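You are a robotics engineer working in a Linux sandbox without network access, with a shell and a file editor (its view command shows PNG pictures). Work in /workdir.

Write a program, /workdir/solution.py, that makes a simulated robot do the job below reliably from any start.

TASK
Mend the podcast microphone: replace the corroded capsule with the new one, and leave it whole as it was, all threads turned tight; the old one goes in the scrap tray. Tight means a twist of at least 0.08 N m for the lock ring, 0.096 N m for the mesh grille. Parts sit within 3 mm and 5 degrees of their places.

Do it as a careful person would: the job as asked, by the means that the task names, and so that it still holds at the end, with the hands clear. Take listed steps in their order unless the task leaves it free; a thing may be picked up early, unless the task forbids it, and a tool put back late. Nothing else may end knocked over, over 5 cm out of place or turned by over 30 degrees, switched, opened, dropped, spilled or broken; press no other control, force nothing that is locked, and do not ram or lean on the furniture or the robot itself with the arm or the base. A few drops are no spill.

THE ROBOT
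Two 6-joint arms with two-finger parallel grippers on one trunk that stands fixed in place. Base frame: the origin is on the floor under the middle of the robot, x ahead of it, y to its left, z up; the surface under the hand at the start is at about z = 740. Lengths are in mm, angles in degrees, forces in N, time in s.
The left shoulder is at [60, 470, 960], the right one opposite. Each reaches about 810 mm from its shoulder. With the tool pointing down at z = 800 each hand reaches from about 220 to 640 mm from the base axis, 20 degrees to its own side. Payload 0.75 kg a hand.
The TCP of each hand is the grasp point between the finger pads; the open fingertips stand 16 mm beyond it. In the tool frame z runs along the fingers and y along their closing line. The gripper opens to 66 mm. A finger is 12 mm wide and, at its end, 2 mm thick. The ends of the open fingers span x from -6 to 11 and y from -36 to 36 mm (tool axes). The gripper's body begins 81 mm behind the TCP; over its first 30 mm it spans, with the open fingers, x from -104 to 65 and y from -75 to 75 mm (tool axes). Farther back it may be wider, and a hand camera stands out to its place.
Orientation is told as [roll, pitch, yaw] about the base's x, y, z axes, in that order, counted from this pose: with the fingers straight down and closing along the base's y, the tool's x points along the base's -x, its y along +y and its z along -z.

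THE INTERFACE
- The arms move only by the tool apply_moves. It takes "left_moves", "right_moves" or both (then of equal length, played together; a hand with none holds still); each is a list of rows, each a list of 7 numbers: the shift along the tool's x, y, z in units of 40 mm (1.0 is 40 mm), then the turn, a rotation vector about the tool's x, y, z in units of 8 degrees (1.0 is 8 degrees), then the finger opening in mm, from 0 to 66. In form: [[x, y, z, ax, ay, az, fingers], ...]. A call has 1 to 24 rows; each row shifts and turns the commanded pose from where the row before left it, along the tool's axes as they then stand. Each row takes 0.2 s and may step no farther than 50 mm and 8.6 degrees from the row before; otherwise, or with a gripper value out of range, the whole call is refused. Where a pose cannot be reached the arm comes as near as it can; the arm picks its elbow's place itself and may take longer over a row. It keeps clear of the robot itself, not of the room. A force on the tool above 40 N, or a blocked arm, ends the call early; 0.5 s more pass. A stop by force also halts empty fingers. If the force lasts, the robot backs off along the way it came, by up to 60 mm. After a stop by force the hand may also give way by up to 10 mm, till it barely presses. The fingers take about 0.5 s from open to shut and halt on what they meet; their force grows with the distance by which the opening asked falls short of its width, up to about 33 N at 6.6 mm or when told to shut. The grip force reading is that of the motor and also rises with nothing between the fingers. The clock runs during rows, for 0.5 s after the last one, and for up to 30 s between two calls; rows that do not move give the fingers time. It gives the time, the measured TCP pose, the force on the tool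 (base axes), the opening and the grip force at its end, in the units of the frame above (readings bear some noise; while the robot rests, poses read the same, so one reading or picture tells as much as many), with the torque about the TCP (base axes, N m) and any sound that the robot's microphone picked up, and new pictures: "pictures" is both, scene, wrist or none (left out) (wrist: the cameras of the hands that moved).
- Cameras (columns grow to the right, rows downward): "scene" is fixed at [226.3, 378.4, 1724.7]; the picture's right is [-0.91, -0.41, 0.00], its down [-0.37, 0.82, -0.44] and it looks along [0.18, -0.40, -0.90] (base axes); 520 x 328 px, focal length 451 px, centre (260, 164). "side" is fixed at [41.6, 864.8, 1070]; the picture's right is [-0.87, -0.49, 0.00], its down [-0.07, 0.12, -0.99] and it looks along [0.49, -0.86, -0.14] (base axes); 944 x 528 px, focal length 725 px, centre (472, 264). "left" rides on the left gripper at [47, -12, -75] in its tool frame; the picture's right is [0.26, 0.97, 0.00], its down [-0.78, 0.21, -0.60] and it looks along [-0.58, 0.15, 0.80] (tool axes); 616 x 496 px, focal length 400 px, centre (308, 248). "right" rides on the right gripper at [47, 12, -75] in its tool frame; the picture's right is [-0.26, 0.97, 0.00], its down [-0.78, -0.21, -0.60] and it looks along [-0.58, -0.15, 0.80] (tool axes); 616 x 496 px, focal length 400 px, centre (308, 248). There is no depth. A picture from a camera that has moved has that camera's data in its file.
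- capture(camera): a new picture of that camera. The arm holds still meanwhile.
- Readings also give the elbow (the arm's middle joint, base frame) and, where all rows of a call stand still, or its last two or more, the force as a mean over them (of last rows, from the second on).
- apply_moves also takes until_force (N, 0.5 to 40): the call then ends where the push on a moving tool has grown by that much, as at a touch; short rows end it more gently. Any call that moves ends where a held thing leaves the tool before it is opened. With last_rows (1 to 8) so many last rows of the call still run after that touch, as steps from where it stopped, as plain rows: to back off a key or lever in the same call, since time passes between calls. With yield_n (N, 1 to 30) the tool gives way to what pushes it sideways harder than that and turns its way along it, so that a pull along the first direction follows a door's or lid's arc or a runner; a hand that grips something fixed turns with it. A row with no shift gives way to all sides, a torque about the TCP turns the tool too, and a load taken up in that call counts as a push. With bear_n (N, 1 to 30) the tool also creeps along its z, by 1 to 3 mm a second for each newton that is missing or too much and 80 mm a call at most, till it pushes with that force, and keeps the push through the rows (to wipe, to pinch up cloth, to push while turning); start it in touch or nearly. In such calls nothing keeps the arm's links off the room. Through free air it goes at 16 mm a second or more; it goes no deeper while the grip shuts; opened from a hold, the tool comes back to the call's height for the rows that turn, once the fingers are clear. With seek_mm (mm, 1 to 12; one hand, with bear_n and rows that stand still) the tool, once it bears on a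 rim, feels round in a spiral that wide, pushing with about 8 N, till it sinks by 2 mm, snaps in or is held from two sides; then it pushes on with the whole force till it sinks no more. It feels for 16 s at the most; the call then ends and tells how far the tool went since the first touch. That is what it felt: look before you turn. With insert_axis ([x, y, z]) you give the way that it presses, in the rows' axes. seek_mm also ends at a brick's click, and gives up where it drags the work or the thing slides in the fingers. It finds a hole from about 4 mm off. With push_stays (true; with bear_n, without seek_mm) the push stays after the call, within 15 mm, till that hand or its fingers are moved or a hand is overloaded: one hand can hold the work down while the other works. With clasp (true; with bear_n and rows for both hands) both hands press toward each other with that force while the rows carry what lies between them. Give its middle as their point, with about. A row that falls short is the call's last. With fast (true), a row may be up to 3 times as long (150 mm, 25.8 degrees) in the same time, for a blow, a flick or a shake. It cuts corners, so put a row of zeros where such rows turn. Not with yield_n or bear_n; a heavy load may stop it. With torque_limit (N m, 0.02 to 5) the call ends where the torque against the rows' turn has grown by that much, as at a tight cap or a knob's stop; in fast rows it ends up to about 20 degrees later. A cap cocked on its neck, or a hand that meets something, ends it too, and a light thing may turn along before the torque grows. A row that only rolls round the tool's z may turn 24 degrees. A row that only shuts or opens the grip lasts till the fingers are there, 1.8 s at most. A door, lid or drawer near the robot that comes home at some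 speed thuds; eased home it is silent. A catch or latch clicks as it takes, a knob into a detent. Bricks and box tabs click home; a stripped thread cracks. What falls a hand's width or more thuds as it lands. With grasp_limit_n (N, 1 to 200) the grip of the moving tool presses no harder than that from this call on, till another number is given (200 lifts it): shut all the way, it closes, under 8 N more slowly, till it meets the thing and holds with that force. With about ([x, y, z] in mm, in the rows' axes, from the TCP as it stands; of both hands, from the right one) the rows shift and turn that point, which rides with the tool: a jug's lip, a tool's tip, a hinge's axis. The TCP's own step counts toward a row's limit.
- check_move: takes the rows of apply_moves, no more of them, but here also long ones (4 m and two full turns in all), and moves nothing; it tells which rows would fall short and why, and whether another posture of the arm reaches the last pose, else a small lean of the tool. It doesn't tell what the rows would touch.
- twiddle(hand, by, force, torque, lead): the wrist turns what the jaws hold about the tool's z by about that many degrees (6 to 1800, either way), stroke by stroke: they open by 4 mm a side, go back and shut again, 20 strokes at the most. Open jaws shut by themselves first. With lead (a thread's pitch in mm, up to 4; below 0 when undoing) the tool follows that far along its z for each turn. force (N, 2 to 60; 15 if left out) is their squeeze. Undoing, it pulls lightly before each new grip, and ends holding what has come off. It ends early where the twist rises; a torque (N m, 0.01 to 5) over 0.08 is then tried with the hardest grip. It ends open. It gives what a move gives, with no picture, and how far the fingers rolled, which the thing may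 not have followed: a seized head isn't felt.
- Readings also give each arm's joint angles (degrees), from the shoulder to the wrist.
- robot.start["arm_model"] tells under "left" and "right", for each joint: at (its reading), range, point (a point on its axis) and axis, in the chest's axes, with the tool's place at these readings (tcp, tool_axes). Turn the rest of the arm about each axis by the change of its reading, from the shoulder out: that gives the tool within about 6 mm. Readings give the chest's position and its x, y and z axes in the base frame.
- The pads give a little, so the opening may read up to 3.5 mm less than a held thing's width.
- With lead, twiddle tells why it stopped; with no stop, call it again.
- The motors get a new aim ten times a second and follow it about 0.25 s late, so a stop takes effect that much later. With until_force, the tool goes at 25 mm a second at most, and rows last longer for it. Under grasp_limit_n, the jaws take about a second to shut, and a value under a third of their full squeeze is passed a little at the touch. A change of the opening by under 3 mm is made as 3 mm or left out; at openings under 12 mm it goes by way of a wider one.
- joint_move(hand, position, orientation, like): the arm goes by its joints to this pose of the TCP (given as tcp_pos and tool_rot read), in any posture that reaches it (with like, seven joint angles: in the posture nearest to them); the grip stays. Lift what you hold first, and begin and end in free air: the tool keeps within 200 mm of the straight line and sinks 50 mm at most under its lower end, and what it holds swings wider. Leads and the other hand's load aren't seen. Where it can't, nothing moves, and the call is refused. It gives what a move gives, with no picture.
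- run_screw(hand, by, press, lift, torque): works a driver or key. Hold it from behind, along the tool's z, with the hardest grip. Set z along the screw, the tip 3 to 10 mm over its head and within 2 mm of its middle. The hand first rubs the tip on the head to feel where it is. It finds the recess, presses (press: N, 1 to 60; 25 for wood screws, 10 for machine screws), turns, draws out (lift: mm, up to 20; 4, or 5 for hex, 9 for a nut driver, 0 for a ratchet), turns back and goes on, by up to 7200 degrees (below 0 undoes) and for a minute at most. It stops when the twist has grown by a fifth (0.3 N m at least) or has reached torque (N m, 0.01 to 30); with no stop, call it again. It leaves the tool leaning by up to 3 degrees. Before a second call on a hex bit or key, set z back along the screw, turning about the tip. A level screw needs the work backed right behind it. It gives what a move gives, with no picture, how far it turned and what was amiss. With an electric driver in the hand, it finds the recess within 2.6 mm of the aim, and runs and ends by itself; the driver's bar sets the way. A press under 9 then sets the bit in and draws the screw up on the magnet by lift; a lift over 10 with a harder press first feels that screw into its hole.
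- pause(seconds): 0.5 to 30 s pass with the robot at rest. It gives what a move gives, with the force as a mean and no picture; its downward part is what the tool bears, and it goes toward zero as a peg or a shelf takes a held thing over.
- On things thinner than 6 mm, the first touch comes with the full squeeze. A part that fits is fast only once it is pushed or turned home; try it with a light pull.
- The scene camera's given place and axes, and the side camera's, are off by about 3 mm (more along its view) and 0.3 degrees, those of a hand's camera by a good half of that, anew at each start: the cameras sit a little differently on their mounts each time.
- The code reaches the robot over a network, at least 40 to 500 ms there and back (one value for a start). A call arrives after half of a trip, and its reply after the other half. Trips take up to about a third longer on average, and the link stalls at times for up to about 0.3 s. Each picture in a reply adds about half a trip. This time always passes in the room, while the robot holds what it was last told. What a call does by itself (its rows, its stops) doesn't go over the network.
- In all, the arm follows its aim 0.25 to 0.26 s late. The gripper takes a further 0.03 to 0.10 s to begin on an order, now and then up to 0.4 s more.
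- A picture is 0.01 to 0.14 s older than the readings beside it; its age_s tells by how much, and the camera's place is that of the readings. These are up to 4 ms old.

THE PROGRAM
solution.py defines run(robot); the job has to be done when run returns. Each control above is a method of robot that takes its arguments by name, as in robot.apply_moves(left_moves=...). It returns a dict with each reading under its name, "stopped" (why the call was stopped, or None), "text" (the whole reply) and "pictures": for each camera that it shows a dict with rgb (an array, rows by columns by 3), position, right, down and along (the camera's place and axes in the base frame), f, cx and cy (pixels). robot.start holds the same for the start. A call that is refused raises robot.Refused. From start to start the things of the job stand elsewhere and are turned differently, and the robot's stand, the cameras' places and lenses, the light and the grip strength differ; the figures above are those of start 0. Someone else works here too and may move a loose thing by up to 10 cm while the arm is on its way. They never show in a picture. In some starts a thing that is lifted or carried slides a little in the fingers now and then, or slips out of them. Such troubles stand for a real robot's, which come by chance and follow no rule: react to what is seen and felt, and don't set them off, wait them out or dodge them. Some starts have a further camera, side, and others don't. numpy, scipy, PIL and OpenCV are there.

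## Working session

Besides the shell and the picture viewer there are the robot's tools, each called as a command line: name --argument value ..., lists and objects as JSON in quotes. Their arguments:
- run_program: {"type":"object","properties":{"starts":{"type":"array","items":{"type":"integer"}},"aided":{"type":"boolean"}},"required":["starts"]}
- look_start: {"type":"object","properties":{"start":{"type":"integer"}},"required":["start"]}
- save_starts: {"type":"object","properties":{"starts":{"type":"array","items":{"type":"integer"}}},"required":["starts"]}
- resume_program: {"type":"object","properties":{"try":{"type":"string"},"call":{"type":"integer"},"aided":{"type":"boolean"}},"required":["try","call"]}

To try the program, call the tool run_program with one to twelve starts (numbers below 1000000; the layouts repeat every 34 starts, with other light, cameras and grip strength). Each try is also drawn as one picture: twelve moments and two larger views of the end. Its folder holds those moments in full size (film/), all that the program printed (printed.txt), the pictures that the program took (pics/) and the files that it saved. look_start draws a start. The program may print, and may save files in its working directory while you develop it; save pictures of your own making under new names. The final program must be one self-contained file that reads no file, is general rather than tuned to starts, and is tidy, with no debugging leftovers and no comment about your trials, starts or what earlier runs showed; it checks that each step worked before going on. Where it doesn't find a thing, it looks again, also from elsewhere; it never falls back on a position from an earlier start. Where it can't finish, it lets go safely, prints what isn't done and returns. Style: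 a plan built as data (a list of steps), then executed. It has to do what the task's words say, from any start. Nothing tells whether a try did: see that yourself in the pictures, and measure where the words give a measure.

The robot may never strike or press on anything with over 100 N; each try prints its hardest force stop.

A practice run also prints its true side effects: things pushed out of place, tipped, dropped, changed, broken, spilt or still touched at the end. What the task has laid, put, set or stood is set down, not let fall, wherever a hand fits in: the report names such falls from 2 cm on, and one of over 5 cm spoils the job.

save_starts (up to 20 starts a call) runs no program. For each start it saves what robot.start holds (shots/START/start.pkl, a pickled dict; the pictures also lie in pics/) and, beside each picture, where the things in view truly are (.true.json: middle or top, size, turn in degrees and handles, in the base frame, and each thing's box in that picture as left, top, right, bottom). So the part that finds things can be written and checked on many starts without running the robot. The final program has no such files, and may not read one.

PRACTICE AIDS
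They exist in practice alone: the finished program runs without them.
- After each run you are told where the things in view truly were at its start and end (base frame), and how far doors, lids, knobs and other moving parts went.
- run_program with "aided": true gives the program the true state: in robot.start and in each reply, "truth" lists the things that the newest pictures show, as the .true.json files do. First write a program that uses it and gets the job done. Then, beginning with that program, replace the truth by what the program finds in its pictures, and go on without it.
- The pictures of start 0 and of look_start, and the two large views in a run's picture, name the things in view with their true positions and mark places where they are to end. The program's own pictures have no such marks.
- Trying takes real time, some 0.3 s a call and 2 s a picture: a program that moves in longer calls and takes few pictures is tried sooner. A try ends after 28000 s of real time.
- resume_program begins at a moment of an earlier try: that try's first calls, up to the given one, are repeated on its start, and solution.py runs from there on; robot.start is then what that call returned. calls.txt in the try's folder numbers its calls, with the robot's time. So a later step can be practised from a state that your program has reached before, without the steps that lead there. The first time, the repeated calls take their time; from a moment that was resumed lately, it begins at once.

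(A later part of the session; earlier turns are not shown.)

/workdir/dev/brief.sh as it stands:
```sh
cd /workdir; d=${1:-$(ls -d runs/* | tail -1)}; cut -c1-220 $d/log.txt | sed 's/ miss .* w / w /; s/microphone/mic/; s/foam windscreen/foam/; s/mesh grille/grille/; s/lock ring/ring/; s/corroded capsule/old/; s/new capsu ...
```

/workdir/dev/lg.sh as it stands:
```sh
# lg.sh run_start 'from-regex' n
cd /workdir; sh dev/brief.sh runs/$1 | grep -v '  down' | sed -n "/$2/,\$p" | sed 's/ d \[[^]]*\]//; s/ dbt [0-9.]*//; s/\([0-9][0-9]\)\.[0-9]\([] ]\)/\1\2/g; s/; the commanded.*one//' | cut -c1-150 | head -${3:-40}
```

run_program --starts '[3,7,8,9,29,30,38,39,46,47]' --aided true

```text
start 3: the program ran to its end; ended at 1668 s after 587 calls; force stops 0; side effects: none; picture: runs/043_start3/film.png
truly, at the start (base frame, mm): podcast microphone middle [528.0, 119.0, 796.0], turned -100.0 degrees; new capsule middle [292.0, -166.0, 755.0], turned -122.0 degrees; foam windscreen middle [528.0, 119.0, 876.0], turned -100.0 degrees; mesh grille middle [528.0, 119.0, 864.0], turned -100.0 degrees; scrap tray top [343.0, 6.0, 744.0], turned 100.0 degrees; capsule holder middle [362.0, -90.0, 746.0], turned 90.0 degrees; scrap tray middle [343.0, 6.0, 753.0], turned 100.0 degrees; black keycap middle [362.0, 406.0, 745.0], turned -84.0 degrees; orange keycap middle [422.0, 406.0, 745.0], turned -99.0 degrees
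truly, at the end (base frame, mm): podcast microphone middle [495.0, 143.0, 796.0], turned -100.0 degrees; new capsule middle [302.0, -14.0, 756.0], turned -175.0 degrees; foam windscreen middle [365.0, 200.0, 769.0], turned -108.0 degrees; lock ring middle [551.0, 298.0, 747.0], turned 110.0 degrees; mesh grille middle [466.0, 284.0, 769.0], turned 106.0 degrees; corroded capsule middle [322.0, 16.0, 756.0], turned 167.0 degrees; scrap tray top [326.0, -5.0, 744.0], turned 108.0 degrees; red keycap middle [362.0, 510.0, 745.0], turned -94.0 degrees; red plug middle [408.0, -515.0, 745.0], turned 90.0 degrees; purple keycap middle [362.0, 458.0, 745.0], turned -92.0 degrees; white keycap middle [422.0, 510.0, 745.0], turned -99.0 degrees; red plug middle [408.0, -475.0, 745.0], turned 90.0 degrees; keypad case middle [462.0, 660.0, 757.0], turned -90.0 degrees; blue keycap middle [422.0, 458.0, 745.0], turned -84.0 degrees; black keycap middle [362.0, 406.0, 745.0], turned -84.0 degrees; yellow keycap middle [482.0, 510.0, 745.0], turned -92.0 degrees
Trying again, because the corroded capsule has slipped from the fingers.
Trying again, because the new capsule has slipped from the fingers.
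Stopped, because the new capsule is nowhere to be seen. Not done: put the new capsule in.

start 7: the program ran to its end; ended at 910 s after 435 calls; force stops 0; side effects: none; picture: runs/043_start7/film.png
truly, at the start (base frame, mm): podcast microphone middle [369.0, 96.0, 796.0], turned -101.0 degrees; new capsule middle [387.0, -48.0, 755.0], turned -75.0 degrees; foam windscreen middle [369.0, 96.0, 876.0], turned -101.0 degrees; mesh grille middle [369.0, 96.0, 864.0], turned -101.0 degrees; scrap tray top [402.0, -170.0, 744.0], turned -90.0 degrees; capsule holder middle [262.0, -140.0, 746.0], turned 90.0 degrees; scrap tray middle [402.0, -170.0, 753.0], turned -90.0 degrees; orange keycap middle [322.0, 356.0, 745.0], turned -99.0 degrees; jog wheel middle [442.0, 350.0, 748.0], turned 90.0 degrees; black keycap middle [262.0, 356.0, 745.0], turned -84.0 degrees; blue keycap middle [322.0, 408.0, 745.0], turned -84.0 degrees; green keycap middle [382.0, 408.0, 745.0], turned -90.0 degrees; leaflet middle [606.0, 105.0, 873.0], turned -93.0 degrees; purple keycap middle [262.0, 408.0, 745.0], turned -92.0 degrees; white keycap middle [322.0, 460.0, 745.0], turned -99.0 degrees; yellow keycap middle [382.0, 460.0, 745.0], turned -92.0 degrees
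truly, at the end (base frame, mm): podcast microphone middle [369.0, 96.0, 796.0], turned -101.0 degrees; new capsule middle [369.0, 96.0, 859.0], turned -128.0 degrees; foam windscreen middle [305.0, 227.0, 769.0], turned -94.0 degrees; lock ring middle [373.0, 288.0, 747.0], turned 109.0 degrees; mesh grille middle [427.0, 228.0, 769.0], turned 96.0 degrees; corroded capsule middle [406.0, -185.0, 756.0], turned -58.0 degrees; scrap tray top [401.0, -173.0, 744.0], turned -89.0 degrees; leaflet middle [606.0, 105.0, 873.0], turned -92.0 degrees; red plug middle [308.0, -565.0, 745.0], turned 90.0 degrees; red plug middle [308.0, -525.0, 745.0], turned 90.0 degrees; capsule holder middle [262.0, -140.0, 746.0], turned 90.0 degrees; jog wheel middle [442.0, 350.0, 748.0], turned 90.0 degrees; scrap tray middle [401.0, -173.0, 753.0], turned -89.0 degrees; red patch lead middle [424.0, -545.0, 742.0]; black keycap middle [262.0, 356.0, 745.0], turned -84.0 degrees
Trying again, because the corroded capsule has slipped from the fingers.
Trying again, because the new capsule has slipped from the fingers.
Trying again, because the new capsule has slipped from the fingers.
The microphone is mended.

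start 8: the program ran to its end; ended at 668 s after 410 calls; force stops 0; side effects: none; picture: runs/043_start8/film.png
truly, at the start (base frame, mm): podcast microphone middle [316.0, -9.0, 796.0], turned -71.0 degrees; new capsule middle [492.0, 29.0, 755.0], turned -50.0 degrees; foam windscreen middle [316.0, -9.0, 876.0], turned -71.0 degrees; mesh grille middle [316.0, -9.0, 864.0], turned -71.0 degrees; scrap tray top [481.0, -72.0, 744.0], turned 72.0 degrees; capsule holder middle [362.0, -140.0, 746.0], turned 90.0 degrees; scrap tray middle [481.0, -72.0, 753.0], turned 72.0 degrees; black keycap middle [362.0, 356.0, 745.0], turned -84.0 degrees; orange keycap middle [422.0, 356.0, 745.0], turned -99.0 degrees; purple keycap middle [362.0, 408.0, 745.0], turned -92.0 degrees; leaflet middle [706.0, 88.0, 873.0], turned -84.0 degrees; blue keycap middle [422.0, 408.0, 745.0], turned -84.0 degrees; jog wheel middle [542.0, 350.0, 748.0], turned 90.0 degrees; green keycap middle [482.0, 408.0, 745.0], turned -90.0 degrees; red keycap middle [362.0, 460.0, 745.0], turned -94.0 degrees
truly, at the end (base frame, mm): podcast microphone middle [316.0, -9.0, 796.0], turned -71.0 degrees; new capsule middle [315.0, -9.0, 859.0], turned 54.0 degrees; foam windscreen middle [377.0, 122.0, 769.0], turned -57.0 degrees; lock ring middle [469.0, 145.0, 747.0], turned 134.0 degrees; mesh grille middle [324.0, 197.0, 769.0], turned 124.0 degrees; corroded capsule middle [476.0, -73.0, 756.0], turned 100.0 degrees; scrap tray top [479.0, -71.0, 744.0], turned 72.0 degrees; capsule holder middle [362.0, -140.0, 746.0], turned 90.0 degrees; scrap tray middle [479.0, -71.0, 753.0], turned 72.0 degrees; red plug middle [408.0, -565.0, 745.0], turned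 90.0 degrees; red plug middle [408.0, -525.0, 745.0], turned 90.0 degrees; red patch lead middle [524.0, -545.0, 742.0]; black keycap middle [362.0, 356.0, 745.0], turned -84.0 degrees; leaflet middle [706.0, 88.0, 873.0], turned -84.0 degrees; orange keycap middle [422.0, 356.0, 745.0], turned -99.0 degrees; purple keycap middle [362.0, 408.0, 745.0], turned -92.0 degrees
Trying again, because the corroded capsule has slipped from the fingers.
Trying again, because the new capsule has slipped from the fingers.
The microphone is mended.

start 9: the program ran to its end; ended at 596 s after 334 calls; force stops 0; side effects: none; picture: runs/043_start9/film.png
truly, at the start (base frame, mm): podcast microphone middle [435.0, 195.0, 796.0], turned -53.0 degrees; new capsule middle [453.0, 57.0, 755.0], turned 41.0 degrees; foam windscreen middle [435.0, 195.0, 876.0], turned -53.0 degrees; mesh grille middle [435.0, 195.0, 864.0], turned -53.0 degrees; scrap tray top [552.0, -20.0, 744.0], turned -90.0 degrees; capsule holder middle [412.0, 10.0, 746.0], turned 90.0 degrees; black keycap middle [412.0, 506.0, 745.0], turned -84.0 degrees; orange keycap middle [472.0, 506.0, 745.0], turned -99.0 degrees; purple keycap middle [412.0, 558.0, 745.0], turned -92.0 degrees; blue keycap middle [472.0, 558.0, 745.0], turned -84.0 degrees; red keycap middle [412.0, 610.0, 745.0], turned -94.0 degrees; green keycap middle [532.0, 558.0, 745.0], turned -90.0 degrees; jog wheel middle [592.0, 500.0, 748.0], turned 90.0 degrees; white keycap middle [472.0, 610.0, 745.0], turned -99.0 degrees; scrap tray middle [552.0, -20.0, 753.0], turned -90.0 degrees; yellow keycap middle [532.0, 610.0, 745.0], turned -92.0 degrees
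truly, at the end (base frame, mm): podcast microphone middle [435.0, 195.0, 796.0], turned -53.0 degrees; new capsule middle [435.0, 195.0, 859.0], turned -52.0 degrees; foam windscreen middle [456.0, 335.0, 769.0], turned -31.0 degrees; lock ring middle [545.0, 285.0, 747.0], turned 149.0 degrees; mesh grille middle [363.0, 320.0, 769.0], turned 142.0 degrees; corroded capsule middle [555.0, -27.0, 759.0], turned -121.0 degrees; scrap tray top [552.0, -20.0, 744.0], turned -90.0 degrees; capsule holder middle [412.0, 10.0, 746.0], turned 90.0 degrees; scrap tray middle [552.0, -20.0, 753.0], turned -90.0 degrees; leaflet middle [719.0, 133.0, 873.0], turned -94.0 degrees; black keycap middle [412.0, 506.0, 745.0], turned -84.0 degrees; orange keycap middle [472.0, 506.0, 745.0], turned -99.0 degrees; red plug middle [458.0, -415.0, 745.0], turned 90.0 degrees; jog wheel middle [592.0, 500.0, 748.0], turned 90.0 degrees; red plug middle [458.0, -375.0, 745.0], turned 90.0 degrees; purple keycap middle [412.0, 558.0, 745.0], turned -92.0 degrees
Trying again, because the corroded capsule has slipped from the fingers.
Trying again, because the new capsule has slipped from the fingers.
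The microphone is mended.

start 29: the program ran to its end; ended at 1241 s after 626 calls; force stops 0; side effects: none; picture: runs/043_start29/film.png
truly, at the start (base frame, mm): podcast microphone middle [562.0, 211.0, 796.0], turned -92.0 degrees; new capsule middle [403.0, -47.0, 755.0], turned 121.0 degrees; foam windscreen middle [562.0, 211.0, 876.0], turned -92.0 degrees; mesh grille middle [562.0, 211.0, 864.0], turned -92.0 degrees; scrap tray top [525.0, 21.0, 744.0], turned 167.0 degrees; capsule holder middle [412.0, 10.0, 746.0], turned 90.0 degrees; scrap tray middle [525.0, 21.0, 753.0], turned 167.0 degrees
truly, at the end (base frame, mm): podcast microphone middle [541.0, 222.0, 796.0], turned -94.0 degrees; new capsule middle [541.0, 222.0, 859.0], turned -131.0 degrees; foam windscreen middle [414.0, 159.0, 769.0], turned 13.0 degrees; lock ring middle [558.0, 366.0, 747.0], turned 119.0 degrees; mesh grille middle [449.0, 335.0, 769.0], turned 113.0 degrees; corroded capsule middle [520.0, -7.0, 756.0], turned -168.0 degrees; scrap tray top [523.0, 10.0, 744.0], turned 170.0 degrees; scrap tray middle [523.0, 10.0, 753.0], turned 170.0 degrees; leaflet middle [789.0, 133.0, 873.0], turned -81.0 degrees; capsule holder middle [412.0, 10.0, 746.0], turned 90.0 degrees; jog wheel middle [592.0, 500.0, 748.0], turned 90.0 degrees; orange keycap middle [472.0, 506.0, 745.0], turned -99.0 degrees; black keycap middle [412.0, 506.0, 745.0], turned -84.0 degrees; red plug middle [458.0, -415.0, 745.0], turned 90.0 degrees; green keycap middle [532.0, 558.0, 745.0], turned -90.0 degrees; blue keycap middle [472.0, 558.0, 745.0], turned -84.0 degrees
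Trying again, because the corroded capsule has slipped from the fingers.
Trying again, because the new capsule has slipped from the fingers.
Trying again, because the new capsule has slipped from the fingers.
Trying again, because the new capsule has slipped from the fingers.
Trying again, because the new capsule has slipped from the fingers.
The microphone is mended.

start 30: the program ran to its end; ended at 728 s after 417 calls; force stops 0; side effects: scrap tray was pushed out of place; scrap tray was dropped, not set down; picture: runs/043_start30/film.png
truly, at the start (base frame, mm): podcast microphone middle [481.0, 92.0, 796.0], turned -62.0 degrees; new capsule middle [327.0, -14.0, 755.0], turned -88.0 degrees; foam windscreen middle [481.0, 92.0, 876.0], turned -62.0 degrees; mesh grille middle [481.0, 92.0, 864.0], turned -62.0 degrees; scrap tray top [430.0, -188.0, 744.0], turned 24.0 degrees; capsule holder middle [412.0, -90.0, 746.0], turned 90.0 degrees; scrap tray middle [430.0, -188.0, 753.0], turned 24.0 degrees; black keycap middle [412.0, 406.0, 745.0], turned -84.0 degrees
truly, at the end (base frame, mm): podcast microphone middle [461.0, 106.0, 796.0], turned -65.0 degrees; new capsule middle [461.0, 106.0, 859.0], turned -77.0 degrees; foam windscreen middle [410.0, 237.0, 769.0], turned -53.0 degrees; mesh grille middle [505.0, 248.0, 769.0], turned 145.0 degrees; corroded capsule middle [258.0, -570.0, 756.0], turned -99.0 degrees; scrap tray top [273.0, -575.0, 744.0], turned -76.0 degrees; capsule holder middle [412.0, -90.0, 746.0], turned 90.0 degrees; leaflet middle [721.0, 118.0, 873.0], turned -104.0 degrees; scrap tray middle [273.0, -575.0, 753.0], turned -76.0 degrees; red plug middle [458.0, -515.0, 745.0], turned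 90.0 degrees; orange keycap middle [472.0, 406.0, 745.0], turned -99.0 degrees; red plug middle [458.0, -475.0, 745.0], turned 90.0 degrees; jog wheel middle [592.0, 400.0, 748.0], turned 90.0 degrees; blue keycap middle [472.0, 458.0, 745.0], turned -84.0 degrees; green keycap middle [532.0, 458.0, 745.0], turned -90.0 degrees; red patch lead middle [574.0, -495.0, 742.0]
Trying again, because the corroded capsule has slipped from the fingers.
Trying again, because the new capsule has slipped from the fingers.
The microphone is mended.

start 38: the program ran to its end; ended at 2185 s after 800 calls; force stops 0; side effects: none; picture: runs/043_start38/film.png
truly, at the start (base frame, mm): podcast microphone middle [436.0, 84.0, 796.0], turned -51.0 degrees; new capsule middle [292.0, -167.0, 755.0], turned 125.0 degrees; foam windscreen middle [436.0, 84.0, 876.0], turned -51.0 degrees; mesh grille middle [436.0, 84.0, 864.0], turned -51.0 degrees; scrap tray top [446.0, -71.0, 744.0], turned 79.0 degrees; capsule holder middle [362.0, -90.0, 746.0], turned 90.0 degrees; scrap tray middle [446.0, -71.0, 753.0], turned 79.0 degrees; black keycap middle [362.0, 406.0, 745.0], turned -84.0 degrees; orange keycap middle [422.0, 406.0, 745.0], turned -99.0 degrees; purple keycap middle [362.0, 458.0, 745.0], turned -92.0 degrees; jog wheel middle [542.0, 400.0, 748.0], turned 90.0 degrees; blue keycap middle [422.0, 458.0, 745.0], turned -84.0 degrees; green keycap middle [482.0, 458.0, 745.0], turned -90.0 degrees; red keycap middle [362.0, 510.0, 745.0], turned -94.0 degrees; white keycap middle [422.0, 510.0, 745.0], turned -99.0 degrees; yellow keycap middle [482.0, 510.0, 745.0], turned -92.0 degrees
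truly, at the end (base frame, mm): podcast microphone middle [437.0, 84.0, 796.0], turned -50.0 degrees; new capsule middle [433.0, 2.0, 752.0], turned -71.0 degrees; foam windscreen middle [338.0, 188.0, 769.0], turned -27.0 degrees; lock ring middle [311.0, 8.0, 747.0], turned 124.0 degrees; mesh grille middle [476.0, 221.0, 769.0], turned 142.0 degrees; corroded capsule middle [442.0, -69.0, 759.0], turned -60.0 degrees; scrap tray top [446.0, -71.0, 744.0], turned 79.0 degrees; red keycap middle [362.0, 510.0, 745.0], turned -94.0 degrees; red plug middle [408.0, -515.0, 745.0], turned 90.0 degrees; purple keycap middle [362.0, 458.0, 745.0], turned -92.0 degrees; white keycap middle [422.0, 510.0, 745.0], turned -99.0 degrees; red plug middle [408.0, -475.0, 745.0], turned 90.0 degrees; keypad case middle [462.0, 660.0, 757.0], turned -90.0 degrees; blue keycap middle [422.0, 458.0, 745.0], turned -84.0 degrees; black keycap middle [362.0, 406.0, 745.0], turned -84.0 degrees; yellow keycap middle [482.0, 510.0, 745.0], turned -92.0 degrees
Trying again, because the corroded capsule has slipped from the fingers.
Trying again, because the new capsule has slipped from the fingers.
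Stopped, because the new capsule is nowhere to be seen. Not done: put the new capsule in.

start 39: the program ran to its end; ended at 1106 s after 467 calls; force stops 0; side effects: scrap tray was pushed out of place; scrap tray is still touched; picture: runs/043_start39/film.png
truly, at the start (base frame, mm): podcast microphone middle [524.0, 120.0, 796.0], turned -134.0 degrees; new capsule middle [299.0, -7.0, 755.0], turned 160.0 degrees; foam windscreen middle [524.0, 120.0, 876.0], turned -134.0 degrees; mesh grille middle [524.0, 120.0, 864.0], turned -134.0 degrees; scrap tray top [491.0, -82.0, 744.0], turned -126.0 degrees; capsule holder middle [362.0, -90.0, 746.0], turned 90.0 degrees; scrap tray middle [491.0, -82.0, 753.0], turned -126.0 degrees; black keycap middle [362.0, 406.0, 745.0], turned -84.0 degrees; orange keycap middle [422.0, 406.0, 745.0], turned -99.0 degrees; purple keycap middle [362.0, 458.0, 745.0], turned -92.0 degrees; blue keycap middle [422.0, 458.0, 745.0], turned -84.0 degrees
truly, at the end (base frame, mm): podcast microphone middle [491.0, 146.0, 796.0], turned -136.0 degrees; new capsule middle [299.0, -7.0, 755.0], turned 160.0 degrees; foam windscreen middle [361.0, 79.0, 769.0], turned -150.0 degrees; lock ring middle [514.0, 289.0, 747.0], turned 71.0 degrees; mesh grille middle [360.0, 205.0, 769.0], turned 49.0 degrees; corroded capsule middle [261.0, -559.0, 986.0], turned 147.0 degrees; scrap tray top [290.0, -594.0, 981.0], turned -28.0 degrees; scrap tray middle [289.0, -593.0, 990.0], turned -28.0 degrees; red keycap middle [362.0, 510.0, 745.0], turned -94.0 degrees; red plug middle [408.0, -515.0, 745.0], turned 90.0 degrees; purple keycap middle [362.0, 458.0, 745.0], turned -92.0 degrees; white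 keycap middle [422.0, 510.0, 745.0], turned -99.0 degrees; red plug middle [408.0, -475.0, 745.0], turned 90.0 degrees; keypad case middle [462.0, 660.0, 757.0], turned -90.0 degrees; blue keycap middle [422.0, 458.0, 745.0], turned -84.0 degrees; black keycap middle [362.0, 406.0, 745.0], turned -84.0 degrees
Trying again, because the corroded capsule has slipped from the fingers.
Stopped, because the corroded capsule is nowhere to be seen. Not done: put the corroded capsule in the scrap tray; put the new capsule in.

start 46: the program ran to its end; ended at 521 s after 315 calls; force stops 0; side effects: mic capsule is still touched; picture: runs/043_start46/film.png
truly, at the start (base frame, mm): podcast microphone middle [401.0, 90.0, 796.0], turned -122.0 degrees; new capsule middle [361.0, -161.0, 755.0], turned 68.0 degrees; foam windscreen middle [401.0, 90.0, 876.0], turned -122.0 degrees; mesh grille middle [401.0, 90.0, 864.0], turned -122.0 degrees; scrap tray top [457.0, -106.0, 744.0], turned 177.0 degrees; capsule holder middle [362.0, -90.0, 746.0], turned 90.0 degrees; scrap tray middle [457.0, -106.0, 753.0], turned 177.0 degrees; black keycap middle [362.0, 406.0, 745.0], turned -84.0 degrees; orange keycap middle [422.0, 406.0, 745.0], turned -99.0 degrees; purple keycap middle [362.0, 458.0, 745.0], turned -92.0 degrees; leaflet middle [713.0, 111.0, 873.0], turned -81.0 degrees
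truly, at the end (base frame, mm): podcast microphone middle [401.0, 90.0, 796.0], turned -123.0 degrees; new capsule middle [244.0, -70.0, 890.0], turned 76.0 degrees; foam windscreen middle [495.0, 199.0, 769.0], turned -107.0 degrees; lock ring middle [436.0, 262.0, 747.0], turned 88.0 degrees; mesh grille middle [357.0, 229.0, 769.0], turned 79.0 degrees; corroded capsule middle [465.0, -111.0, 756.0], turned -113.0 degrees; scrap tray top [457.0, -106.0, 744.0], turned 177.0 degrees; capsule holder middle [362.0, -90.0, 746.0], turned 90.0 degrees; scrap tray middle [457.0, -106.0, 753.0], turned 177.0 degrees; red plug middle [408.0, -515.0, 745.0], turned 90.0 degrees; red plug middle [408.0, -475.0, 745.0], turned 90.0 degrees; red patch lead middle [524.0, -495.0, 742.0]
Trying again, because the corroded capsule has slipped from the fingers.
Trying again, because the new capsule has slipped from the fingers.
The hands are not clear, because there is no room for the new capsule.
Stopped, because there is no room for the new capsule. Not done: put the new capsule in.

start 47: the program ran to its end; ended at 781 s after 433 calls; force stops 0; side effects: none; picture: runs/043_start47/film.png
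truly, at the start (base frame, mm): podcast microphone middle [432.0, 87.0, 796.0], turned -143.0 degrees; new capsule middle [420.0, -92.0, 755.0], turned -38.0 degrees; foam windscreen middle [432.0, 87.0, 876.0], turned -143.0 degrees; mesh grille middle [432.0, 87.0, 864.0], turned -143.0 degrees; scrap tray top [502.0, -70.0, 744.0], turned -90.0 degrees; capsule holder middle [362.0, -40.0, 746.0], turned 90.0 degrees; scrap tray middle [502.0, -70.0, 753.0], turned -90.0 degrees
truly, at the end (base frame, mm): podcast microphone middle [432.0, 85.0, 796.0], turned -142.0 degrees; new capsule middle [433.0, 85.0, 859.0], turned 40.0 degrees; foam windscreen middle [438.0, 232.0, 769.0], turned -131.0 degrees; lock ring middle [536.0, 243.0, 747.0], turned 77.0 degrees; mesh grille middle [353.0, 205.0, 769.0], turned 57.0 degrees; corroded capsule middle [517.0, -89.0, 756.0], turned 98.0 degrees; scrap tray top [508.0, -78.0, 744.0], turned -93.0 degrees; capsule holder middle [362.0, -40.0, 746.0], turned 90.0 degrees; scrap tray middle [508.0, -78.0, 753.0], turned -93.0 degrees; leaflet middle [711.0, 138.0, 873.0], turned -79.0 degrees; red plug middle [408.0, -465.0, 745.0], turned 90.0 degrees; red plug middle [408.0, -425.0, 745.0], turned 90.0 degrees; red patch lead middle [524.0, -445.0, 742.0]; orange keycap middle [422.0, 456.0, 745.0], turned -99.0 degrees; black keycap middle [362.0, 456.0, 745.0], turned -84.0 degrees; jog wheel middle [542.0, 450.0, 748.0], turned 90.0 degrees
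Trying again, because the corroded capsule has slipped from the fingers.
Trying again, because the new capsule has slipped from the fingers.
The microphone is mended.
```

```bash
cd /workdir; sh dev/lg.sh 043_start30 'FELL' 11 | grep -v 'like -'; sh dev/lg.sh 043_start39 'FELL' 14 | grep -v 'like -'; sh dev/lg.sh 043_start46 'FELL.*T new' 14 | grep -v 'like -'
```

```text
FELL [369 -26 739] [-0.4 -0.9 -0.1] T old 366 -29 752 y-10 t98
  tray [434 -186 740] [0.0 0.0 24] 0.94
way old right 0 cramp 0.00
  #52 see mic [458 105 739] score 0.94
align right [2.9 0.1 -2.6] [46 13 -77] 2
  #53 see old [359 -44 720] score 0.83 ax [-0.4 -0.9 -0.1]
  #54 see old [359 -45 720] score 0.80 ax [-0.4 -0.9 -0.1]
grip old t475 at [362 -38 741] w 30  
  #55 see old [448 -188 725] score 0.81 ax [0.9 -0.5 -0.1]
set down t504 at [435 -184 744] w 56  T old 436 -179 756 y78 t98 | micro 461 106 796 y-65 t0
  tray [380 -196 740] [0.0 0.0 0.0] 1.00
FELL [334 -50 739] [-0.6 -0.8 -0.1] T old 332 -50 752 y101 t98
  tray [496 -86 740] [0.0 0.0 54] 0.94
way old right 0 cramp 0.00
  #65 see mic [487 143 735] score 0.93
align right [2.3 -0.7 -2.0] [48 12 -74] 2
  #66 see old [322 -65 719] score 0.94 ax [-0.7 -0.7 -0.1]
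  #67 see old [322 -66 719] score 0.90 ax [-0.7 -0.7 -0.1]
grip old t519 at [328 -60 740] w 30  
  #68 see old [515 -94 724] score 0.86 ax [0.8 -0.6 -0.1]
set down t555 at [497 -84 746] w 54  T old 503 -82 757 y-152 t98 | micro 491 146 796 y-136 t0
  tray [440 -94 740] [0.0 0.0 0.0] 1.00
way old right 25 cramp 0.84
  #69 see old [509 -86 723] score 0.25 ax [0.9 -0.4 -0.1]
  changes [522.  74.] [348. 120.] 2
FELL [251 -82 739] [-0.0 -0.0 -1.0] T new 248 -74 755 y108 t180
way new left -40 cramp 0.00
  #60 see new [242 -76 701] score 0.91 ax [0.0 0.0 -1.0]
way new left -40 cramp 0.29
  #61 see new [241 -76 700] score 0.91 ax [0.0 0.0 -1.0]
STOPPED t508 at [240 -72 735] w 39  left hand out of reach, approached as far as the arm can: row 6 (row 6: the arm would meet the robot's body; short
  #62 see new [240 -76 702] score 0.98 ax [0.0 0.0 -1.0]
grip new t516 at [241 -75 733] w 21  
spot [458 422 740] [0.8 0.6 -0.1] cramp 1.65 265
TROUBLE there is no room for the new
spot [458 422 740] [0.8 0.6 -0.1] cramp 1.65 265
```

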